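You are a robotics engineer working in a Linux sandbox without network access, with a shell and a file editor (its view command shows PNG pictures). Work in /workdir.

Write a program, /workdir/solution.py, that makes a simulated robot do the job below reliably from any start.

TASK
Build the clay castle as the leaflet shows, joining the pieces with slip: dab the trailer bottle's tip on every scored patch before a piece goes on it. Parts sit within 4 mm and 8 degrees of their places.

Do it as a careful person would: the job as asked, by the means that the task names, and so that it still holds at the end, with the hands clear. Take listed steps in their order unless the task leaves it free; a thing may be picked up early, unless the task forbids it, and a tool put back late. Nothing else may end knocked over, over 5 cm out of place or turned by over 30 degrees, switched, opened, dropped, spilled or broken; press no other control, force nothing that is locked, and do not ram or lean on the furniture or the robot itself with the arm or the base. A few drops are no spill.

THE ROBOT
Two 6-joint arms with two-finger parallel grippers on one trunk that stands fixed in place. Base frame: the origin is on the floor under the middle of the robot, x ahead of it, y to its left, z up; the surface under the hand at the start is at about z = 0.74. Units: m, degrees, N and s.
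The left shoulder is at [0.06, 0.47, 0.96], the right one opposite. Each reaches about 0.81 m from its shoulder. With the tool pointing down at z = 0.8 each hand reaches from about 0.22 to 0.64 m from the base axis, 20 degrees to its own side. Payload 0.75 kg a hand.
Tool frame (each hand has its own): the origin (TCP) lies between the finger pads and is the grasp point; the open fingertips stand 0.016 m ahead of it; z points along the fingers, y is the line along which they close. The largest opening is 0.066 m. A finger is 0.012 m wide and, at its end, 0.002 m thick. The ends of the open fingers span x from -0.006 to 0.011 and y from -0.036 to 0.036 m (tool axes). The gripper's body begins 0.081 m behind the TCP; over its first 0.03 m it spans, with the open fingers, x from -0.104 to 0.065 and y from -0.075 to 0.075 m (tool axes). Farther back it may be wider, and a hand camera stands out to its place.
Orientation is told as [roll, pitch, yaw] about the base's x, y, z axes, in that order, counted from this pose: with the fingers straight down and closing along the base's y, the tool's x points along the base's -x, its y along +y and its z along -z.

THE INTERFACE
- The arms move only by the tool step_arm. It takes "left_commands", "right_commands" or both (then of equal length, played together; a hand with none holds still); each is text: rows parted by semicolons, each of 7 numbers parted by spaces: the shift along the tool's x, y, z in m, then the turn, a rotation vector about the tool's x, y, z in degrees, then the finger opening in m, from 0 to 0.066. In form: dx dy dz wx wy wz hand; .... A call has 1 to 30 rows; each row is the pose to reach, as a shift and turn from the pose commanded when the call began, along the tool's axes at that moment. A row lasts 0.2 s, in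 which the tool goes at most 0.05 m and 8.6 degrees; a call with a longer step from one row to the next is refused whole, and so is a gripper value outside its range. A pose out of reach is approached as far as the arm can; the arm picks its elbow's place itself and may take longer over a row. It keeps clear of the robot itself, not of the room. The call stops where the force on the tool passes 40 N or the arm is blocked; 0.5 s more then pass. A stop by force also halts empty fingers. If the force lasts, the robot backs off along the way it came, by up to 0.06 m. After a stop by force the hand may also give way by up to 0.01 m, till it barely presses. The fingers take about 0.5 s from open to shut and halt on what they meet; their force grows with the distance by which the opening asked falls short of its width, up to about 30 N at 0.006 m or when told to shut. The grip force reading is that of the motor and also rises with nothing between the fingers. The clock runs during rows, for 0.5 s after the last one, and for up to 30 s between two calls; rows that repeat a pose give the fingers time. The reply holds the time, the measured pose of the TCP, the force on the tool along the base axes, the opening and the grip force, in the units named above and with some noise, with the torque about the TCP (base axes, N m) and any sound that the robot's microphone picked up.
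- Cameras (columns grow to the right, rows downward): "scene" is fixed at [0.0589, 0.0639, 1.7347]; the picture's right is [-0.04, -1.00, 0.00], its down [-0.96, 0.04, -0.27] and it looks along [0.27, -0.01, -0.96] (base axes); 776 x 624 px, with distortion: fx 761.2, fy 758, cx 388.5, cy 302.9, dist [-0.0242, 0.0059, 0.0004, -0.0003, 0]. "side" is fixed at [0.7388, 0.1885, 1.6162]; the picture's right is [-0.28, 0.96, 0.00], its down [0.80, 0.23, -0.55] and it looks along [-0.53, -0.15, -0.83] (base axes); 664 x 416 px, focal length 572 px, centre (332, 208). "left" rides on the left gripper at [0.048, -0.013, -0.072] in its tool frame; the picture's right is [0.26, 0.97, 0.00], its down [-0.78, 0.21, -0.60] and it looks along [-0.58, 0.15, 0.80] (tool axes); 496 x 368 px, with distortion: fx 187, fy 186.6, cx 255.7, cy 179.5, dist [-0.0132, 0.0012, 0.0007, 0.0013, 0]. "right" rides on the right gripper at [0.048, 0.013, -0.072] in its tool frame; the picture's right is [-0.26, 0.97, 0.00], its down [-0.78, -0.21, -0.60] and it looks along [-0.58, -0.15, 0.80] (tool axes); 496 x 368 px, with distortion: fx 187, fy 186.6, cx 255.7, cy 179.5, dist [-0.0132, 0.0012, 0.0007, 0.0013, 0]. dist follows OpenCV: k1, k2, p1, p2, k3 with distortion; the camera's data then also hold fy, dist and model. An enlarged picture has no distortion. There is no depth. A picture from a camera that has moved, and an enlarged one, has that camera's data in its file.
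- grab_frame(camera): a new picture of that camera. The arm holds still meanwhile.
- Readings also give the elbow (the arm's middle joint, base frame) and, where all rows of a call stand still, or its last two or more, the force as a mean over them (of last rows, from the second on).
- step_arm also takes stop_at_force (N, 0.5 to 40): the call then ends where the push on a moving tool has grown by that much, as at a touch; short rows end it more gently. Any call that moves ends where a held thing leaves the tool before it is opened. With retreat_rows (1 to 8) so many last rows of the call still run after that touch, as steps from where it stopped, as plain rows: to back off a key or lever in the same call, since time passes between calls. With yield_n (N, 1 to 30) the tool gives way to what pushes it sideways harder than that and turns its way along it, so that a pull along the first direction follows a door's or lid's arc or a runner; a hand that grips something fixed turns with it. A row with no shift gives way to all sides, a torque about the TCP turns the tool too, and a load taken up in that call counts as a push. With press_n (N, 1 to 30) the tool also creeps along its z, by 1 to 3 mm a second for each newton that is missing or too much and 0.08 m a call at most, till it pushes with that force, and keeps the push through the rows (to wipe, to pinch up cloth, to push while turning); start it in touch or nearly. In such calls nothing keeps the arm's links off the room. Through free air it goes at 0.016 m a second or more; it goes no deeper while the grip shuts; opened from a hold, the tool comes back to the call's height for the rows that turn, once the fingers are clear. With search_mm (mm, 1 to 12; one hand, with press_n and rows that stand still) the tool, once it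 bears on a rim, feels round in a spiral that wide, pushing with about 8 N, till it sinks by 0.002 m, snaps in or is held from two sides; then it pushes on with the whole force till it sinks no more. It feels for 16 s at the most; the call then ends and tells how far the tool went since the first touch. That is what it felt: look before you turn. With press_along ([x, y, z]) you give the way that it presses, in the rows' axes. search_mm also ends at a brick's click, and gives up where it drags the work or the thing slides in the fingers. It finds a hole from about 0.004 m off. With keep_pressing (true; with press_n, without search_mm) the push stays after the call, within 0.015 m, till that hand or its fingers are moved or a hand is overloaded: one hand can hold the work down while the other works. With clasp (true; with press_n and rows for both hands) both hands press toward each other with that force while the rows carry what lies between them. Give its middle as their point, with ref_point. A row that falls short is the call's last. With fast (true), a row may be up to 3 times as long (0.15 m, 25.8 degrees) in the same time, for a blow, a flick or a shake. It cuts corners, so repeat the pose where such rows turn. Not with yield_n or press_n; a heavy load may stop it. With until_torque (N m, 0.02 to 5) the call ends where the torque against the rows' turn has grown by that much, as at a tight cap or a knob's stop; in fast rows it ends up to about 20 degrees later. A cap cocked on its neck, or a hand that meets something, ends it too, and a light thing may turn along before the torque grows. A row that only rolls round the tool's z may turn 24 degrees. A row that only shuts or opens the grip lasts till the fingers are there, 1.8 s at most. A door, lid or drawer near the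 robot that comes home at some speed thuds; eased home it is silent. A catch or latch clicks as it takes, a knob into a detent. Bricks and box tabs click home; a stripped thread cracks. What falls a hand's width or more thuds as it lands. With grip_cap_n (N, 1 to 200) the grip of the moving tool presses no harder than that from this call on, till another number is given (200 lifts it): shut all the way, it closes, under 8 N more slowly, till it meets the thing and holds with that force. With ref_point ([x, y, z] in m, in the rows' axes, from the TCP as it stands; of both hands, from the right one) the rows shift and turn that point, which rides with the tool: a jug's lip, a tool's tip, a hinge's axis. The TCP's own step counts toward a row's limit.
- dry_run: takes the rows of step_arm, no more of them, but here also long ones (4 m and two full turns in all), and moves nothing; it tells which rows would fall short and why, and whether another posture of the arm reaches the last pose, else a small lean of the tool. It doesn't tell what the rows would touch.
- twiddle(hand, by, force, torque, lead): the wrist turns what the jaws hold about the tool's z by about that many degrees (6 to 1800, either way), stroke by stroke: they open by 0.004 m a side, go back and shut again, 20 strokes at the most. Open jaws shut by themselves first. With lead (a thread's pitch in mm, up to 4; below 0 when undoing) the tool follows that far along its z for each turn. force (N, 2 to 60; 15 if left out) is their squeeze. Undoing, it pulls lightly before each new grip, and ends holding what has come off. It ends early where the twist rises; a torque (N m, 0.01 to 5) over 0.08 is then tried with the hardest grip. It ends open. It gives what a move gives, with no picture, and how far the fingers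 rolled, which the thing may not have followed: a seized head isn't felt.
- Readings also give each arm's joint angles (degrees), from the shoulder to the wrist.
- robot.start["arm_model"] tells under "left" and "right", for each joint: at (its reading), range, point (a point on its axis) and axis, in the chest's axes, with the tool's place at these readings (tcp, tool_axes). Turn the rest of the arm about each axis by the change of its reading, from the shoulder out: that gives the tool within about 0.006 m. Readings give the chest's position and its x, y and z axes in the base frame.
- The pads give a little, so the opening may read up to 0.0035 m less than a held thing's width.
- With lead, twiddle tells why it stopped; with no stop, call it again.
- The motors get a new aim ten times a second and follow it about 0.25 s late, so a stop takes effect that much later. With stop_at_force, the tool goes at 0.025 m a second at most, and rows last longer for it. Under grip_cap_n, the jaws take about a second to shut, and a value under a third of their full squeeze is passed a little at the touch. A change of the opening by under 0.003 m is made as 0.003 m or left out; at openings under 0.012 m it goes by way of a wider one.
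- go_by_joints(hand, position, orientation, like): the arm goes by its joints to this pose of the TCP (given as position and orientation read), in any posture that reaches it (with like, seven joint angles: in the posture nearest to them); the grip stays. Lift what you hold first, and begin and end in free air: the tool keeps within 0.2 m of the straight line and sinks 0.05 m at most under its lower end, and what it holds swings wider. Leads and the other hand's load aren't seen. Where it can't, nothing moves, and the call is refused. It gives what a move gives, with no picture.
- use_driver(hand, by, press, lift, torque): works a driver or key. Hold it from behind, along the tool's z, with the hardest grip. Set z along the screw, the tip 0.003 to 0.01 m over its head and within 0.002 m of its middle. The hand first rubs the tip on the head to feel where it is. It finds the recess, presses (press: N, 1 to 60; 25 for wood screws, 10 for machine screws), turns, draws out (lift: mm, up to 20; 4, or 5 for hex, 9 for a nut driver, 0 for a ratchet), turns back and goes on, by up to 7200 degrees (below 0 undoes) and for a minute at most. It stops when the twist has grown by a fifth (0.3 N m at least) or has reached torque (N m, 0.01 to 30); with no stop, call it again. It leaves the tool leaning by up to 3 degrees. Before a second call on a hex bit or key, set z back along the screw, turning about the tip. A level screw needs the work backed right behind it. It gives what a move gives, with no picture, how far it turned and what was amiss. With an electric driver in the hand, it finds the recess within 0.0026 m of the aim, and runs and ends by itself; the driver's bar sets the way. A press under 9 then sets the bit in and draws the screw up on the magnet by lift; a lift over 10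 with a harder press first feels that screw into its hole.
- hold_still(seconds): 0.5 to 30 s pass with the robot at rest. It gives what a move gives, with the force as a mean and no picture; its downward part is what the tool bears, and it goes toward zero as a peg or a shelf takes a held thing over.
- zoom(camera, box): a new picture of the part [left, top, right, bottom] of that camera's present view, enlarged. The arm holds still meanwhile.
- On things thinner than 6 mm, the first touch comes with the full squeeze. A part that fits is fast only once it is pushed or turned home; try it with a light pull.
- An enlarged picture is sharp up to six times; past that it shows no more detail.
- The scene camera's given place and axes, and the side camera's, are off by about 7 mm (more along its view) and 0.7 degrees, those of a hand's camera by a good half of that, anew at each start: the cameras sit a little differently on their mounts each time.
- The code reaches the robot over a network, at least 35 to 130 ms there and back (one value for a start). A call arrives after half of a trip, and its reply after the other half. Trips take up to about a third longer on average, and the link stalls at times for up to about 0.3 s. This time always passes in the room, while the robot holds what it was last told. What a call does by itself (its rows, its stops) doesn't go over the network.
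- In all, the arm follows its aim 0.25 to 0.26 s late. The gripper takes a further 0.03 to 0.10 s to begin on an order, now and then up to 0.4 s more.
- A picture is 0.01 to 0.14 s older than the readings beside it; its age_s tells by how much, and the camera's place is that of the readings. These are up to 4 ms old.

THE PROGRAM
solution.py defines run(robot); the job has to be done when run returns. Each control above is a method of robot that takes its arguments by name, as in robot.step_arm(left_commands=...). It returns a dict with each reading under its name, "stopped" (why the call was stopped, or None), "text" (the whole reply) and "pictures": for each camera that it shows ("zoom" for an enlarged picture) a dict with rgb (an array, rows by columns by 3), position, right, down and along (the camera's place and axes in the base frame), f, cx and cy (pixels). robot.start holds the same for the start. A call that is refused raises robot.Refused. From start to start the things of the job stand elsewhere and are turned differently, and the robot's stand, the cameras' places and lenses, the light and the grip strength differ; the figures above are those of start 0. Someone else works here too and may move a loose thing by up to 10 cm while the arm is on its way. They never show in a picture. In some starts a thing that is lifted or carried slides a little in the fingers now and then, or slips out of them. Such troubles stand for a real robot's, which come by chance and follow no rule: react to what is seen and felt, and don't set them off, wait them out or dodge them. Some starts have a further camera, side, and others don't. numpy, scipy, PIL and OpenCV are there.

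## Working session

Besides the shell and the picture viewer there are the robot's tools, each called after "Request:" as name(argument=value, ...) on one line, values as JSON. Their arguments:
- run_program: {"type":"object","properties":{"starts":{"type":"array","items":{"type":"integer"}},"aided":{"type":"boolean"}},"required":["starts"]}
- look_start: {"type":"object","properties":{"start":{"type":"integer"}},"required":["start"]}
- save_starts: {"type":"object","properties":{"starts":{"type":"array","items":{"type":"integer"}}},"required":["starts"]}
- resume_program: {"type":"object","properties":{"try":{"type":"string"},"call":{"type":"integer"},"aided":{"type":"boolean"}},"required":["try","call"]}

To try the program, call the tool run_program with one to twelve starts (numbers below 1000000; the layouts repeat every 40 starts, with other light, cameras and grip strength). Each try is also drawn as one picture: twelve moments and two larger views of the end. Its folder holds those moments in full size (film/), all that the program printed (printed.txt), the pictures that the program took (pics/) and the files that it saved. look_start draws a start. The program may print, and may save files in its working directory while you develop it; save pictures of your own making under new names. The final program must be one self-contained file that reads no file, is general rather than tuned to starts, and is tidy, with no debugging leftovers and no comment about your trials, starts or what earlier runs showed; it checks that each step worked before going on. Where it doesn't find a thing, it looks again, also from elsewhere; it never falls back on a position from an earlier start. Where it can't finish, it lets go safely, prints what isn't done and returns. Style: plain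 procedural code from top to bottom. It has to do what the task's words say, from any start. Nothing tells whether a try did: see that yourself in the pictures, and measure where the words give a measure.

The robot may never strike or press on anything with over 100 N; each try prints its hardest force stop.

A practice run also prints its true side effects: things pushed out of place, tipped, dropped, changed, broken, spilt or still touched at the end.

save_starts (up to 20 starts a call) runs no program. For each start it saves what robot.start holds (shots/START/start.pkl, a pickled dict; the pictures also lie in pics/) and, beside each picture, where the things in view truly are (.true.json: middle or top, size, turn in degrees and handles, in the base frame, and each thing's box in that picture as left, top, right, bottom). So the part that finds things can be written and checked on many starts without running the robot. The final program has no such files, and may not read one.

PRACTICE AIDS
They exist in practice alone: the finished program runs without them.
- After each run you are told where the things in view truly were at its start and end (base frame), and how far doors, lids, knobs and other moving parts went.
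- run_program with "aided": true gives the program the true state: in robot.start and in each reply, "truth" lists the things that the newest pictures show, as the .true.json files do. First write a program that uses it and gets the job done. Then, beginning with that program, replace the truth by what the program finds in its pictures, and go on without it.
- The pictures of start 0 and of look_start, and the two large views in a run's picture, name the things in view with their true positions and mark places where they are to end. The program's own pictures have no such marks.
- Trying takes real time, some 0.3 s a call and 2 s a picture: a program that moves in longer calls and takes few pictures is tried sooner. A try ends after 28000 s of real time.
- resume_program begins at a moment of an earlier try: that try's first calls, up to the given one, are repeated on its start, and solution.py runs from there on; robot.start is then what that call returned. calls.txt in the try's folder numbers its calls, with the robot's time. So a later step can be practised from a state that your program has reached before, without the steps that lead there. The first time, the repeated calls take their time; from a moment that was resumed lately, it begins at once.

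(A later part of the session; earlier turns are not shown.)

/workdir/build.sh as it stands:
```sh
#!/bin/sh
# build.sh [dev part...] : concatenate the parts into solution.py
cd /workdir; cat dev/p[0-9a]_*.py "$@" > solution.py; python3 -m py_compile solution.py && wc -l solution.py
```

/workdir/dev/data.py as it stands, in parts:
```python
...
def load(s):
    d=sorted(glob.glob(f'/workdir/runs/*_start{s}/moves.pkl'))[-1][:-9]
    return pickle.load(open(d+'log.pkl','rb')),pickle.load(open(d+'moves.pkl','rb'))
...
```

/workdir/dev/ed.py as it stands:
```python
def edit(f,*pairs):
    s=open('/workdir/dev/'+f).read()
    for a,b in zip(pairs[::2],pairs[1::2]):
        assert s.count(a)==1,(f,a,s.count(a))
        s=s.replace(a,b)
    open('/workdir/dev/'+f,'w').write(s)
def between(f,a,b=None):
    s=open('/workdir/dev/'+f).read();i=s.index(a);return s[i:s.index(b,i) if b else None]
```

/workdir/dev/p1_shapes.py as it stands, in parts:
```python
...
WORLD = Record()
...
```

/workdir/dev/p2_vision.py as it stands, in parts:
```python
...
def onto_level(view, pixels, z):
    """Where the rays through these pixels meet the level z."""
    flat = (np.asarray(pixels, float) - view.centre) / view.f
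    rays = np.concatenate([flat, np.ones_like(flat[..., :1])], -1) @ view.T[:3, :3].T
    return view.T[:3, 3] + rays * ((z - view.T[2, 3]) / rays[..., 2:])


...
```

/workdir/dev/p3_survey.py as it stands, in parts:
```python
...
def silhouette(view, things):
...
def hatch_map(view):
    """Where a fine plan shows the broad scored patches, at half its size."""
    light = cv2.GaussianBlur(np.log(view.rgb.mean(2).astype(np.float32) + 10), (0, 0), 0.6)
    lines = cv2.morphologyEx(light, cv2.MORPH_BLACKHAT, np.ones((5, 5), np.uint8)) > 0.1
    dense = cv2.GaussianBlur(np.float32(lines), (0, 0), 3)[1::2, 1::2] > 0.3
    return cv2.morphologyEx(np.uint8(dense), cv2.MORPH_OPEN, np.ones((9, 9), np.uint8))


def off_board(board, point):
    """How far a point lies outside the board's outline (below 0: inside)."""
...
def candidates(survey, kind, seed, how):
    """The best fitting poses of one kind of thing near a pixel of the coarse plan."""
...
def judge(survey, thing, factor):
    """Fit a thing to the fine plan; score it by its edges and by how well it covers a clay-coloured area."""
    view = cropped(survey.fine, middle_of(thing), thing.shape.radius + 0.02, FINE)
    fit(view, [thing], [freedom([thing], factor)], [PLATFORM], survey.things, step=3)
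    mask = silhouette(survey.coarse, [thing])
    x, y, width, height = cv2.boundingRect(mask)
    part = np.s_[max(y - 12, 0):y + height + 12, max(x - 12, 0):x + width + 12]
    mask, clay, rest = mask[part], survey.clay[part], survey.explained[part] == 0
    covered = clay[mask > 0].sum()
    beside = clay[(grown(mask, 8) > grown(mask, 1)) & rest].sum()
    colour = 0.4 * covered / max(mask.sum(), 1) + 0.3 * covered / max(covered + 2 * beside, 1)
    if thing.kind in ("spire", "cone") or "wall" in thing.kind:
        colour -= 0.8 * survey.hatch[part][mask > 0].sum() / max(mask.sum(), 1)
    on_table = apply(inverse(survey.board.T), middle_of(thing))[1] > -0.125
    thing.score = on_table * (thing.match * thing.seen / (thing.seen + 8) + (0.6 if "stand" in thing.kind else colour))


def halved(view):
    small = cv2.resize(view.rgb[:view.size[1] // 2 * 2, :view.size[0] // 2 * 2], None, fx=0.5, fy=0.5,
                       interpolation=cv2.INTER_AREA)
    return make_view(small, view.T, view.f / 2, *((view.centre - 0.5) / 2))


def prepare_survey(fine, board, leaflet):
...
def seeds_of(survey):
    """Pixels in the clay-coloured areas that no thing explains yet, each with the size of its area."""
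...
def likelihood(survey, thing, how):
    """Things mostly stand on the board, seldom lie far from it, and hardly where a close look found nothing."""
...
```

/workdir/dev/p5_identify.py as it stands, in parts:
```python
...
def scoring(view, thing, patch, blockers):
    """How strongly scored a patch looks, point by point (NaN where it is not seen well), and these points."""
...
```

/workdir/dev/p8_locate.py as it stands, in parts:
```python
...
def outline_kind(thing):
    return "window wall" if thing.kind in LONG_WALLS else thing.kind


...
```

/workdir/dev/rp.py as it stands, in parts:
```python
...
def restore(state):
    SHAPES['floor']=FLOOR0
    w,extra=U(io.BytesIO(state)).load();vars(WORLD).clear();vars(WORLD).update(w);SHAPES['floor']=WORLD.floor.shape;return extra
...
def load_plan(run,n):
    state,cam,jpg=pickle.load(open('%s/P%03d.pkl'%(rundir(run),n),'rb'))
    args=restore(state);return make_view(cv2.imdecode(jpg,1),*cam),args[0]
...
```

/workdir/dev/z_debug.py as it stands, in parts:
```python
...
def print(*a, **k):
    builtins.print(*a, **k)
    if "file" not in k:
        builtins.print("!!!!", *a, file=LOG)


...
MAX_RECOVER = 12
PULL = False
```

```bash
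cd /workdir/dev; cat p1_shapes.py | sed -n 1,248p
```

```text
"""Build the clay castle: find the pieces, dab slip on every scored patch, set each piece on it.

Every thing is a known solid whose edges are fitted to the pictures. The scene camera lays out
the table; the hand cameras correct the soft arms and guide each grip, dab and placing.
"""
import itertools
from types import SimpleNamespace as Record

import cv2
import numpy as np
from scipy.linalg import eigvalsh
from scipy.spatial import ConvexHull
from scipy.spatial.transform import Rotation

cv2.setNumThreads(1)
RNG = np.random.default_rng(0)
DEG = np.pi / 180
MM = 0.001
WORLD = Record()
UP = np.array([0.0, 0.0, 1.0])
TABLE_Z = 0.739
BOARD_Z = 0.748


class Trouble(Exception):
    """A step did not work as planned."""


# ---------------------------------------------------------------- poses

def pose(rotation=None, place=(0, 0, 0)):
    T = np.eye(4)
    if rotation is not None:
        T[:3, :3] = rotation
    T[:3, 3] = place
    return T


def inverse(T):
    return np.linalg.inv(T)


def apply(T, points):
    return np.asarray(points) @ T[:3, :3].T + T[:3, 3]


def shifted(T, shift):
    return pose(T[:3, :3], T[:3, 3] + shift)


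def rot_x(a):
    return np.array([[1, 0, 0], [0, np.cos(a), -np.sin(a)], [0, np.sin(a), np.cos(a)]])


def rot_y(a):
    return np.array([[np.cos(a), 0, np.sin(a)], [0, 1, 0], [-np.sin(a), 0, np.cos(a)]])


def rot_z(a):
    return np.array([[np.cos(a), -np.sin(a), 0], [np.sin(a), np.cos(a), 0], [0, 0, 1]])


def rot_about(vector):
    return cv2.Rodrigues(np.asarray(vector, float))[0]


def rot_vector(R):
    return Rotation.from_matrix(R).as_rotvec()


def rot_between(a, b):
    """The smallest turn that takes direction a to direction b."""
    axis = np.cross(a, b)
    return rot_about(axis / max(np.linalg.norm(axis), 1e-12) * np.arctan2(np.linalg.norm(axis), a @ b))


def twisted(T, twist, pivot):
    """T shifted by twist[:3] and turned by twist[3:] about the pivot."""
    R = rot_about(twist[3:])
    return pose(R @ T[:3, :3], R @ (T[:3, 3] - pivot) + pivot + twist[:3])


def twist_between(A, B):
    return np.r_[B[:3, 3] - A[:3, 3], rot_vector(B[:3, :3] @ A[:3, :3].T)]


def miss_of(T, goal):
    """How far a pose is from its goal: the distance and the angle."""
    twist = twist_between(goal, T)
    return np.linalg.norm(twist[:3]), np.linalg.norm(twist[3:])


def spread(shift_mm, turn_deg, axes=np.eye(3)):
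    """Standard deviations of a twist along and about the given axes, as a 6 x 6 factor."""
    A = np.zeros((6, 6))
    A[:3, :3] = axes * (np.asarray(shift_mm) * MM)
    A[3:, 3:] = axes * (np.asarray(turn_deg) * DEG)
    return A


def tilt_of(T):
    return np.arccos(np.clip(T[2, 2], -1, 1))


# ---------------------------------------------------------------- solids (sizes in mm, origin under the middle)

def convex(points_mm):
    """A convex part: its corners, face planes, edges with the two faces that meet there, and dots along these."""
    V = np.asarray(points_mm, float) * MM
    hull = ConvexHull(V)
    equations = hull.equations
    ends, faces = [], []
    for i, (triangle, neighbours) in enumerate(zip(hull.simplices, hull.neighbors)):
        for k, j in enumerate(neighbours):
            if j > i and equations[i, :3] @ equations[j, :3] < 0.9999:
                ends.append(V[np.delete(triangle, k)])
                faces.append(equations[[i, j]])
    faces = np.array(faces)
    planes = equations[np.unique(np.round(equations, 4) + 0.0, axis=0, return_index=True)[1]]
    middle = (V.min(0) + V.max(0)) / 2
    dots = [np.linspace(a, b, int(min(np.linalg.norm(b - a) / (7 * MM), 20)) + 2)[1:-1] for a, b in ends]
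    return Record(corners=V, planes=planes, ends=np.array(ends), faces=faces, middle=middle, dots=np.vstack([V] + dots),
                  sharp=(faces[:, 0, :3] * faces[:, 1, :3]).sum(1) < 0.8,
                  radius=np.linalg.norm(V - middle, axis=1).max())


def block(xs, ys, zs):
    return convex(list(itertools.product(xs, ys, zs)))


def lathed(profile, sides=24):
    angles = np.arange(sides) * 2 * np.pi / sides
    return convex([(r * np.cos(a), r * np.sin(a), z) for r, z in profile for a in angles])


def arch(x, half, foot, top):
    """The outline (x, z) of a round-topped opening."""
    bow = [(x + half * np.cos(a), top - half + half * np.sin(a)) for a in np.linspace(0, np.pi, 7)]
    return np.array([(x + half, foot)] + bow + [(x - half, foot)])


def solid(parts, openings=(), scored=(), turns=0):
    """openings pierce a wall; scored lists patches as (x, y, z, half x, half y); turns is the
    number of like positions in a full turn, 0 for a round thing."""
    ends, faces, sharp = [p.ends for p in parts], [p.faces for p in parts], [p.sharp for p in parts]
    for outline, side in itertools.product(openings, (-1, 1)):
        line = np.c_[outline[:, 0], np.full(len(outline), 4.8 * side), outline[:, 1]] * MM
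        ends.append(np.stack([line, np.roll(line, 1, 0)], 1))
        faces.append(np.tile([0, side, 0, -4.8 * MM], (len(line), 2, 1)))
        sharp.append(np.ones(len(line), bool))
    corners = np.vstack([p.corners for p in parts])
    pierced = np.arange(sum(len(e) for e in ends)) >= sum(len(p.ends) for p in parts)
    middle = (corners.min(0) + corners.max(0)) / 2
    return Record(parts=parts, ends=np.vstack(ends), faces=np.vstack(faces), sharp=np.concatenate(sharp),
                  corners=corners, pierced=pierced, middle=middle,
                  middles=np.array([p.middle for p in parts]), radii=np.array([p.radius for p in parts]),
                  radius=np.linalg.norm(corners - middle, axis=1).max(),
                  height=corners[:, 2].max(), openings=openings, turns=turns,
                  scored=np.array(scored, float).reshape(-1, 5) * MM)


def floor_plate():
    outline = [(sx * (79 + 15.6 * np.cos(a)), sy * (24.1 + 15.6 * np.sin(a)))
               for sx in (-1, 1) for sy in (-1, 1) for a in np.linspace(0, np.pi / 2, 5)]
    return convex([(x, y, z) for x, y in outline for z in (0, 9.2)])


def wall(half_length):
    return [block((-half_length, half_length), (-4.8, 4.8), (0, 54.8))]


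def bottle(z):
    return [lathed([(16, z + 60), (19.2, z + 64.8), (19.2, z + 133.4), (16.1, z + 137.7)]),
            lathed([(10, z + 54), (10, z + 60)], 16), lathed([(1.5, z), (4.8, z + 54)], 12)]


def finger(side):
    def level(z, xs, ys):
        return [(x, side * y, z) for x in xs for y in ys]

    waist = level(-28, (-17.4, 16.6), (4, 20.9))
    return [convex(level(16, (-2.4, 7.7), (0, 1.45)) + waist),
            convex(waist + level(-55, (-32, 28), (5, 26)) + level(-81, (-32, 28), (5, 26)))]


BARE_FLOOR = solid([floor_plate(), block((-14.6, 14.6), (-52.5, -39), (0, 5))], turns=1,
                   scored=[(0, 22, 10, 41, 4), (-37, 0, 10, 4, 14), (37, 0, 10, 4, 14), (-27.7, -22, 10, 13.5, 4),
                           (27.7, -22, 10, 13.5, 4), (-68.3, 0, 10, 12, 12), (68.3, 0, 10, 12, 12)])
SHAPES = {
    "floor": BARE_FLOOR,
    "bare floor": BARE_FLOOR,
    "window wall": solid(wall(41.7), [arch(-17, 6.4, 20, 41.8), arch(17, 6.4, 20, 41.8)], [(0, 0, 55, 39, 3.5)], 2),
    "gate wall": solid(wall(41.7), [arch(0, 12, 0, 36)], [(0, 0, 55, 39, 3.5)], 2),
    "short wall": solid(wall(15.7), [arch(0, 3.9, 19.5, 41.4)], turns=2),
    "roof": solid([block((-43.7, 43.7), (-28.8, 28.8), (0, 9.2))]
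                  + [block((31 * sx, 43.4 * sx), (15.8 * sy, 28.4 * sy), (9.2, 18.3))
                     for sx in (-1, 1) for sy in (-1, 1)], scored=[(0, 0, 10, 12, 12)], turns=2),
    "turret": solid([block((-14.7, 14.7), (-14.7, 14.7), (0, 27.8))], scored=[(0, 0, 28, 12, 12)], turns=4),
    "spire": solid([convex([(r * sx, r * sy, z) for r, z in ((18, 0), (18, 10), (0.6, 34))
                            for sx in (-1, 1) for sy in (-1, 1)])], turns=4),
    "tower": solid([lathed([(17.9, 0), (17.9, 69.5)])], scored=[(0, 0, 70, 11, 11)]),
    "cone": solid([lathed([(22.1, 0), (22.1, 9.4), (1.2, 40.6)])]),
    "bottle": solid(bottle(0)),
    "bottle but its tip": solid(bottle(0)[:2] + [lathed([(2.2, 11), (4.8, 54)], 12)]),
    "stand": solid([lathed([(32.2, 0), (24.6, 76.2)])]),
    "bottle in stand": solid([lathed([(32.2, 0), (24.6, 76.2)])] + bottle(12)[:1]),
    "leaflet": solid([convex([(x, y + d, z) for x in (-210, 210) for y, z in ((0, 0), (147, 261)) for d in (0, 4)])]),
    "platform": solid([block((-300, 180), (-800, 800), (600, 840))]),
    "table": solid([block((0, 1000), (-900, 900), (600, 739))]),
    "finger 1": solid(finger(1)),
    "finger -1": solid(finger(-1)),
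    "palm": solid([block((-42, 42), (-80, 80), (-118, -76)), block((35, 73), (-33, 33), (-110, -64)),
                   block((-121, -30), (-29, 29), (-145, -88)), block((-40, 40), (-45, 45), (-250, -110))]),
    "board": solid([block((-330, 330), (-117.4, 117.4), (0, 8))], turns=2),
}


def body(kind, T):
    return Record(kind=kind, shape=SHAPES[kind], T=T, flat=True, known=False, lost=False, missed=False, sure=True,
                  variants=[])


def middle_of(thing):
    return apply(thing.T, thing.shape.middle)


def inner_points(shape, count):
    """Points strewn through a solid, short of its outline."""
    shares = RNG.dirichlet(np.full(len(shape.corners), 1.5 / len(shape.corners)), count)
    return shape.middle + 0.7 * (shares @ shape.corners - shape.middle)


def among(thing, things):
    return any(thing is other for other in things)


def without(things, *left_out):
    return [t for t in things if not among(t, left_out)]


def likes_of(shape):
    """The turns about its own axis that leave a thing looking the same."""
    count = shape.turns or 24
    return np.array([pose(rot_z(2 * np.pi * k / count)) for k in range(count)])


PLATFORM = body("platform", np.eye(4))
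TABLE = body("table", np.eye(4))
```

```bash
sleep 560; wc -l /tmp/det1.txt; grep "\[" /tmp/det1.txt
```

```text
42 /tmp/det1.txt
040_start108 28 37s soft 0 [('short wall', 23, 90, 55, '')]
040_start109 29 30s soft 0 [('short wall', 17, 0, 23, '')]
040_start72 32 30s soft 0 [('window wall', 121, 0, 90, ''), ('short wall', 110, 92, 0, 'SURE')]
040_start80 0 31s soft 0 [('short wall', 18, 0, 25, '')]
041_start41 1 20s soft 0 [('tower', 17, 0, 23, '')]
041_start74 34 27s soft 0 [('tower', 13, 0, 14, '')]
045_start2072 32 23s soft 0 [('short wall', 14, 92, 90, '')]
045_start2069 29 28s soft 0 [('short wall', 17, 0, 23, '')]
```

```bash
pkill -f dettest2; cd /workdir/dev; cat > /tmp/t.py <<'E'
exec(open('/workdir/dev/rp.py').read())
plan,_=load_plan('040_start72',1)
sv=prepare_survey(plan,WORLD.board,WORLD.leaflet)
WORLD.refuted=[]
for seed,area in seeds_of(sv):
    P=onto_level(sv.coarse,seed,0.77)
    out=''
    for kind in ('window wall','short wall'):
        c=candidates(sv,kind,seed,'upright')
        for t in c: t.lk=likelihood(sv,t,'upright')
        t=max(c,key=lambda t:t.score+t.lk);m=silhouette(sv.coarse,[t])
        out+=' %s %.2f+%.2f match %.2f hatch %.2f'%(kind,t.score,t.lk,t.match,sv.hatch[m>0].mean())
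    if P[1]>-0.05: print((P*1000).round(),round(area*1e6),out)
g=lambda a:cv2.cvtColor(np.uint8(np.clip(a,0,1)*255),cv2.COLOR_GRAY2BGR)
cv2.imwrite('/tmp/a.png',np.hstack([x[100:400,100:520] for x in (sv.coarse.rgb[...,::-1],g(sv.clay),g(sv.hatch))]))
E
python3 /tmp/t.py
```

```text
[635. 174. 770.] 1686  window wall 0.97+0.00 match 0.47 hatch 0.00 short wall 1.12+0.00 match 0.63 hatch 0.00
[655. 168. 770.] 1686  window wall 0.95+0.00 match 0.45 hatch 0.00 short wall 0.95+-0.04 match 0.46 hatch 0.00
[615. 318. 770.] 876  window wall 0.86+-0.16 match 0.53 hatch 0.00 short wall 0.96+-0.08 match 0.50 hatch 0.00
[516. -49. 770.] 15211  window wall 0.90+0.10 match 0.39 hatch 0.00 short wall 0.88+0.10 match 0.42 hatch 0.00
[568. -46. 770.] 15211  window wall 0.84+0.00 match 0.34 hatch 0.00 short wall 0.76+0.00 match 0.29 hatch 0.00
[441. -36. 770.] 15211  window wall 0.82+0.10 match 0.31 hatch 0.00 short wall 0.78+0.10 match 0.32 hatch 0.00
[544.  98. 770.] 1318  window wall 1.26+0.10 match 0.82 hatch 0.18 short wall 1.33+0.10 match 0.82 hatch 0.00
[544.  76. 770.] 1318  window wall 1.25+0.10 match 0.81 hatch 0.18 short wall 0.92+0.10 match 0.70 hatch 0.33
[515. 265. 770.] 1130  window wall 0.42+0.00 match 0.32 hatch 0.22 short wall 0.58+0.00 match 0.52 hatch 0.63
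[471. 113. 770.] 1416  window wall 1.44+0.10 match 0.88 hatch 0.00 short wall 1.31+0.10 match 0.82 hatch 0.00
[472.  84. 770.] 1416  window wall 1.44+0.10 match 0.88 hatch 0.00 short wall 1.19+0.10 match 0.76 hatch 0.00
[409. 226. 770.] 1212  window wall 0.45+0.10 match 0.31 hatch 0.12 short wall 0.59+0.10 match 0.42 hatch 0.23
[376.   4. 770.] 939  window wall 0.44+0.10 match 0.24 hatch 0.23 short wall 0.51+0.10 match 0.51 hatch 0.59
[362. 123. 770.] 318  window wall 0.65+0.00 match 0.57 hatch 0.00 short wall 1.28+0.00 match 0.93 hatch 0.00
```

View /tmp/a.png

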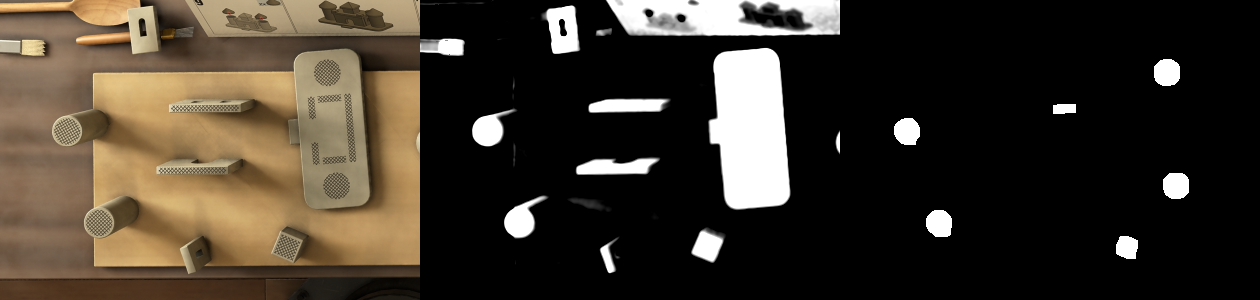

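```bash
cd /workdir/dev; cat > /tmp/t.py <<'E'
exec(open('/workdir/dev/rp.py').read())
res={}
for f in sorted(glob.glob('/workdir/runs/0[4-9]*/P001.pkl')):
    run=f.split('/')[3]
    try:
        plan,_=load_plan(run,1);restore(pickle.load(open(sorted(glob.glob(os.path.dirname(f)+'/L*.pkl'))[0],'rb'))[0])
    except Exception as e: continue
    light = cv2.GaussianBlur(np.log(plan.rgb.mean(2).astype(np.float32) + 10), (0, 0), 0.6)
    lines = cv2.morphologyEx(light, cv2.MORPH_BLACKHAT, np.ones((5, 5), np.uint8)) > 0.1
    dense = np.uint8(cv2.GaussianBlur(np.float32(lines), (0, 0), 3)[1::2, 1::2] > 0.3)
    hs=[cv2.morphologyEx(dense, cv2.MORPH_OPEN, np.ones((k, k), np.uint8)) for k in (5,7,9)]
    c=halved(plan)
    for t in WORLD.pieces:
        if t.lost: continue
        m=silhouette(c,[t])>0
        res.setdefault(outline_kind(t),[]).append([h[m].mean() for h in hs])
for k,v in res.items():
    v=np.array(v);print(k,len(v),*[np.percentile(v[:,i],[5,50,90,98,100]).round(2) for i in range(3)])
E
python3 /tmp/t.py
```

```text
window wall 166 [0.19 0.29 0.56 0.61 0.67] [0.03 0.25 0.53 0.58 0.65] [0.   0.   0.09 0.22 0.31]
roof 83 [0.12 0.13 0.14 0.16 0.16] [0.12 0.13 0.13 0.14 0.14] [0.11 0.13 0.13 0.14 0.14]
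turret 83 [0.   0.52 0.57 0.65 0.66] [0.   0.5  0.56 0.63 0.64] [0.   0.48 0.54 0.61 0.61]
spire 83 [0.   0.   0.   0.01 0.46] [0.   0.   0.   0.   0.44] [0.   0.   0.   0.   0.43]
short wall 166 [0.   0.   0.   0.02 0.83] [0.   0.   0.   0.01 0.82] [0.   0.   0.   0.   0.82]
tower 166 [0.   0.4  0.52 0.65 0.69] [0.   0.39 0.52 0.65 0.68] [0.   0.38 0.51 0.63 0.68]
cone 166 [0. 0. 0. 0. 0.] [0. 0. 0. 0. 0.] [0. 0. 0. 0. 0.]
```

```bash
cd /workdir/dev; cat > /tmp/e.py <<'E'
from ed import *
edit('p3_survey.py','np.ones((9, 9), np.uint8))\n\n\ndef off_board','np.ones((5, 5), np.uint8))\n\n\ndef off_board',
'Where a fine plan shows the broad scored patches','Where a fine plan shows scored patches',
'if thing.kind in ("spire", "cone") or "wall" in thing.kind:','if thing.kind in ("spire", "cone", "short wall"):  # These bear no scoring.')
E
PYTHONPATH=. python3 /tmp/e.py
(OMP_NUM_THREADS=1 OPENBLAS_NUM_THREADS=1 nohup python3 dettest2.py > /tmp/det1.txt 2>&1 &) ; sed -n '1,/^def fit/p' p2_vision.py; sleep 540
```

```text
# ---------------------------------------------------------------- pictures

def make_view(rgb, T, f, cx, cy):
    """An undistorted picture with its camera (T: right, down, along, place) and what rides with that camera."""
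    return Record(rgb=rgb, T=T, f=f, centre=np.array([cx, cy]), size=np.array(rgb.shape[1::-1]),
                  channels=None, maps={}, riders=[])


def view_of(picture):
    rgb = picture["rgb"]
    f, cx, cy = picture["f"], picture["cx"], picture["cy"]
    if picture.get("dist") is not None:
        lens = np.array([[f, 0, cx], [0, picture.get("fy", f), cy], [0, 0, 1]])
        ideal = np.array([[f, 0, cx], [0, f, cy], [0, 0, 1]])
        grid = cv2.initUndistortRectifyMap(lens, np.asarray(picture["dist"], float), None, ideal,
                                           rgb.shape[1::-1], cv2.CV_32FC1)
        rgb = cv2.remap(rgb, *grid, cv2.INTER_CUBIC, borderMode=cv2.BORDER_REPLICATE)
    axes = Rotation.from_matrix(np.c_[picture["right"], picture["down"], picture["along"]]).as_matrix()
    return make_view(rgb, pose(axes, picture["position"]), f, cx - 0.5, cy - 0.5)


def project(view, points):
    local = (np.asarray(points) - view.T[:3, 3]) @ view.T[:3, :3]
    return view.f * local[..., :2] / np.maximum(local[..., 2:], 1e-3) + view.centre


def onto_level(view, pixels, z):
    """Where the rays through these pixels meet the level z."""
    flat = (np.asarray(pixels, float) - view.centre) / view.f
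    rays = np.concatenate([flat, np.ones_like(flat[..., :1])], -1) @ view.T[:3, :3].T
    return view.T[:3, 3] + rays * ((z - view.T[2, 3]) / rays[..., 2:])


def cropped(view, point, radius, pixel):
    """The part of a view within radius of a point, resampled to pixels of that size there."""
    depth = (point - view.T[:3, 3]) @ view.T[:3, 2]
    scale = depth / pixel / view.f
    half = int(radius / pixel)
    offset = half - scale * project(view, point)
    reach = int(half / scale) + 4
    x0, y0 = np.clip(project(view, point).astype(int) - reach, 0, view.size - 1)
    part = view.rgb[y0:y0 + 2 * reach, x0:x0 + 2 * reach]
    if scale < 0.8:
        part = cv2.GaussianBlur(part, (0, 0), 0.35 / scale)
    warp = np.c_[np.eye(2) * scale, offset + scale * np.array([x0, y0])]
    rgb = cv2.warpAffine(part, warp, (2 * half, 2 * half), borderMode=cv2.BORDER_REPLICATE)
    return make_view(rgb, view.T, view.f * scale, *(view.centre * scale + offset))


def channels(view):
    """Brightness (thin dark score lines closed over) and two colour ratios, all logarithmic."""
    if view.channels is None:
        light = np.log(view.rgb.astype(np.float32) + 10)
        red, green, blue = light.transpose(2, 0, 1)
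        bright = cv2.morphologyEx((red + green + blue) / 3, cv2.MORPH_CLOSE, np.ones((3, 3), np.uint8))
        view.channels = np.dstack([cv2.GaussianBlur(bright, (0, 0), 0.6),
                                   cv2.GaussianBlur(3.0 * (green - red), (0, 0), 0.9),
                                   cv2.GaussianBlur(1.5 * (blue - green), (0, 0), 0.9)])
    return view.channels


def clay_tint(colours, clay):
    """How well colours agree with that of the clay, lit or in the warm shade of the board (0 to 1)."""
    hue, blue = np.moveaxis((colours - clay)[..., 1:], -1, 0)
    return np.clip((0.2 - np.abs(hue - blue)) / 0.1, 0, 1) * np.clip((0.2 - blue) / 0.08, 0, 1)


def edge_maps(view, blur):
    """For eight directions of the normal, how surely an edge passes near each pixel (0 to 1)."""
    if 0 not in view.maps:
        gx = cv2.Sobel(channels(view), -1, 1, 0, scale=1 / 8)
        gy = cv2.Sobel(channels(view), -1, 0, 1, scale=1 / 8)
        a, b, total = (cv2.GaussianBlur(m.sum(2), (0, 0), 0.8) for m in (gx * gx - gy * gy, 2 * gx * gy,
                                                                       gx * gx + gy * gy))
        noise = 0.03 ** 2 + cv2.GaussianBlur(total, (0, 0), 3.0)
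        view.maps[0] = [np.maximum(a * np.float32(np.cos(t)) + b * np.float32(np.sin(t)) - 0.5 * total, 0)
                        * 2 / (total + 0.6 * noise) for t in np.arange(8) * np.pi / 4]
    if blur not in view.maps:
        disc = cv2.getStructuringElement(cv2.MORPH_ELLIPSE, (2 * int(blur / 2) + 1,) * 2)
        maps = np.array([cv2.GaussianBlur(cv2.dilate(m, disc), (0, 0), blur / 2) for m in view.maps[0]])
        maps[:, [0, -1]] = maps[:, :, [0, -1]] = 0.1
        view.maps[blur] = maps
    return view.maps[blur]


def look_up(maps, layer, x, y):
    height, width = maps.shape[1:]
    x = np.clip(x + 0.5, 0, width - 1).astype(np.int32)
    y = np.clip(y + 0.5, 0, height - 1).astype(np.int32)
    return maps.ravel()[(layer * height + y) * width + x]


# ---------------------------------------------------------------- fitting solids to pictures

def hidden(eye, points, things, margin=-0.3 * MM):
    """Which points lie behind or in these things, grown by the margin."""
    result = np.zeros(len(points), bool)
    for thing in things:
        back = inverse(thing.T)
        start, local = apply(back, eye), apply(back, points)
        rays = local - start
        lengths = (rays * rays).sum(1)
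        for part in thing.shape.parts:
            along = np.clip(rays @ (part.middle - start) / lengths, 0, 1)
            miss = start + along[:, None] * rays - part.middle
            near = np.flatnonzero((miss * miss).sum(1) < (part.radius + abs(margin)) ** 2)
            if len(near):
                at_eye = part.planes[:, :3] @ start + part.planes[:, 3] - margin
                slope = rays[near] @ part.planes[:, :3].T + 1e-12
                cut = -at_eye / slope
                enter = np.where(slope < 0, cut, 0).max(1)
                leave = np.where(slope > 0, cut, 1).min(1)
                result[near[np.maximum(enter, 0) < np.minimum(leave, 1)]] = True
    return result


def edge_points(view, thing, step, others=(), screens=(), plain=False):
    """Points about step pixels apart on the thing's visible edges, with the edges' normals in the picture.

    plain leaves out the openings and takes nothing as hidden but what faces away."""
    shape, eye = thing.shape, view.T[:3, 3]
    facing = shape.faces @ np.r_[apply(inverse(thing.T), eye), 1] > 0
    drawn = (facing[:, 0] != facing[:, 1]) | (facing[:, 0] & shape.sharp)
    ends = apply(thing.T, shape.ends[drawn & ~(shape.pierced & (plain or not thing.known))])
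    depth = np.maximum((ends.mean(1) - eye) @ view.T[:3, 2], 0.04)
    sight = ends.mean(1) - eye
    across = np.cross(ends[:, 1] - ends[:, 0], sight / np.linalg.norm(sight, axis=1)[:, None])
    run = np.r_[0, np.cumsum(np.minimum(np.linalg.norm(across, axis=1) * view.f / depth, 2000))]
    marks = np.arange(step / 2, run[-1], step)
    edge = np.searchsorted(run, marks) - 1
    tangents = ends[edge, 1] - ends[edge, 0]
    points = ends[edge, 0] + tangents * ((marks - run[edge]) / np.diff(run)[edge])[:, None]
    pixels = project(view, points)
    keep = ((pixels > 4) & (pixels < view.size - 5)).all(1) & ((points - eye) @ view.T[:3, 2] > 0.02)
    if not plain:
        keep[keep] = ~hidden(eye, points[keep], [thing] + [t for t in others if t is not thing])
        keep[keep] = ~hidden(eye, points[keep], screens, 1.2 * MM)
    points, pixels = points[keep], pixels[keep]
    way = project(view, points + 1e-3 * tangents[keep]) - pixels
    normals = way[:, ::-1] * [1, -1] / np.maximum(np.linalg.norm(way, axis=1), 1e-12)[:, None]
    return points, pixels, normals


def direction_layer(normals):
    return np.round(np.arctan2(normals[:, 1], normals[:, 0]) * 8 / np.pi).astype(np.int32) % 8


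def pixel_flow(view, points, pivot):
    """How the points' pixels move with a twist about the pivot (n x 2 x 6)."""
    local = (points - view.T[:3, 3]) @ view.T[:3, :3]
    rows = view.T[:3, :2].T - (local[:, :2] / local[:, 2:])[:, :, None] * view.T[:3, 2]
    rows *= (view.f / local[:, 2])[:, None, None]
    return np.concatenate([rows, np.cross((points - pivot)[:, None], rows)], 2)


def search(view, pixels, normals, flow):
    """Random search for the deviation (in standard deviations) that puts most points on edges."""
    flow = flow.astype(np.float32)
    layer = direction_layer(normals)
    gains, axes = np.linalg.eigh(np.einsum("nik,nil->kl", flow, flow) / len(flow))
    gains = np.sqrt(np.maximum(gains, 1e-9))
    cells = np.prod(np.maximum(gains / 1.2, 1))
    trials = RNG.standard_normal((int(np.clip(60 * cells, 300, 5000)), flow.shape[2])) * 1.3
    trials[0] = 0
    for blur, jitter in ((4, 3.0), (4, 1.5), (2, 0.9), (2, 0.5), (1, 0)):
        if blur > 2 and gains.max() < 1.5:
            continue
        z = trials.astype(np.float32)
        score = look_up(edge_maps(view, blur), layer, pixels[:, 0] + z @ flow[:, 0].T,
                        pixels[:, 1] + z @ flow[:, 1].T).mean(1) - 0.004 * (z * z).sum(1)
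        best = trials[np.argsort(-score)[:25]]
        steps = RNG.standard_normal((400, len(gains))) * np.minimum(jitter / gains, 0.6) @ axes.T
        trials = np.vstack([best, np.repeat(best, 16, 0) + steps])
    return best[0]


def nearest_edges(view, pixels, normals, reach):
    """For each point the offset along its normal to the likeliest edge, and how clear that edge is."""
    offsets = np.arange(-reach - 1.5, reach + 1.6, 0.5, dtype=np.float32)
    line = (pixels[:, None] + offsets[:, None] * normals[:, None]).astype(np.float32)
    side = (normals[:, None, ::-1] * [1.3, -1.3]).astype(np.float32)
    profile = sum(cv2.remap(channels(view), line + k * side, None, cv2.INTER_LINEAR,
                            borderMode=cv2.BORDER_REPLICATE) for k in (-1, 0, 1)) / 3
    slope = np.linalg.norm(profile[:, 2:] - profile[:, :-2], axis=2)
    left, mid, right = slope[:, :-2], slope[:, 1:-1], slope[:, 2:]
    clear = mid ** 2 / (mid ** 2 + 0.035 ** 2) * ((mid >= left) & (mid > right))
    liking = clear * np.sqrt(mid / (slope.max(1, keepdims=True) + 1e-6))
    pick = np.arange(len(pixels)), (liking * np.exp(-0.5 * (offsets[2:-2] / (0.7 * reach)) ** 2)).argmax(1)
    bend = np.minimum(left[pick] - 2 * mid[pick] + right[pick], -1e-6)
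    return offsets[2:-2][pick[1]] + np.clip(0.25 * (left[pick] - right[pick]) / bend, -0.3, 0.3), clear[pick]


def firmness(view, points, normals, on_edge):
    """Of the edge points that fix a level direction, the least share that lies on an edge, and the largest off one."""
    pull = np.einsum("ni,nik->nk", normals, pixel_flow(view, points, view.T[:3, 3])[:, :, :2])
    pull *= ((points - view.T[:3, 3]) @ view.T[:3, 2] / view.f)[:, None]
    on, off = (eigvalsh(pull.T @ (pull * w[:, None]), pull.T @ pull + 5 * np.eye(2)) for w in (on_edge, 1 - on_edge))
    return on[0], off[1]


def freedom(things, factor, pivot=None):
    """Things that may be off together by a twist with this spread; things=None stands for the camera."""
    return Record(things=things, factor=factor, z=np.zeros(factor.shape[1]),
                  pivot=middle_of(things[0]) if pivot is None else pivot, covariance=None)


def fit(view, things, freedoms, screens=(), others=(), step=4.0, wide=True):
```

```bash
sleep 575
```

```text
(no output)
```

```bash
sleep 570; wc -l /tmp/det1.txt; grep "\[" /tmp/det1.txt; awk '{s+=$5} END {print s}' /tmp/det1.txt
```

```text
125 /tmp/det1.txt
040_start108 28 31s soft 0 [('short wall', 23, 90, 55, '')]
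040_start109 29 24s soft 0 [('short wall', 17, 0, 23, '')]
040_start72 32 21s soft 0 [('short wall', 14, 92, 90, '')]
040_start80 0 25s soft 0 [('short wall', 18, 0, 25, '')]
041_start112 32 24s soft 0 [('short wall', 16, 92, 91, '')]
041_start120 0 25s soft 0 [('tower', 23, 0, 24, '')]
041_start74 34 25s soft 0 [('tower', 13, 0, 14, '')]
052_start4032 32 20s soft 0 [('short wall', 15, 92, 90, '')]
054_start4072 32 22s soft 0 [('short wall', 15, 92, 90, '')]
40 0 30s soft 0 [('short wall', 18, 0, 23, '')]
44 4 31s soft 0 [('tower', 13, 0, 12, '')]
59 19 30s soft 0 [('short wall', 12, 54, 72, ''), ('tower', 14, 69, 64, '')]
60 20 24s soft 0 [('tower', 12, 99, 98, '')]
61 21 23s soft 0 [('short wall', 20, 0, 25, '')]
62 22 26s soft 0 [('short wall', 14, 0, 16, '')]
69 29 26s soft 0 [('tower', 14, 0, 1, ''), ('short wall', 22, 0, 29, '')]
70 30 25s soft 0 [('short wall', 20, 44, 14, '')]
78 38 31s soft 0 [('stand', 12, 0, 0, 'SURE'), ('bottle', 12, 0, 0, 'SURE')]
7
```

```bash
pkill -f dettest2; cd /workdir; sed 's/^PULL = False/PULL = True/' dev/z_debug.py > /tmp/z_pull.py; ./build.sh /tmp/z_pull.py
```

```text
2845 solution.py
```

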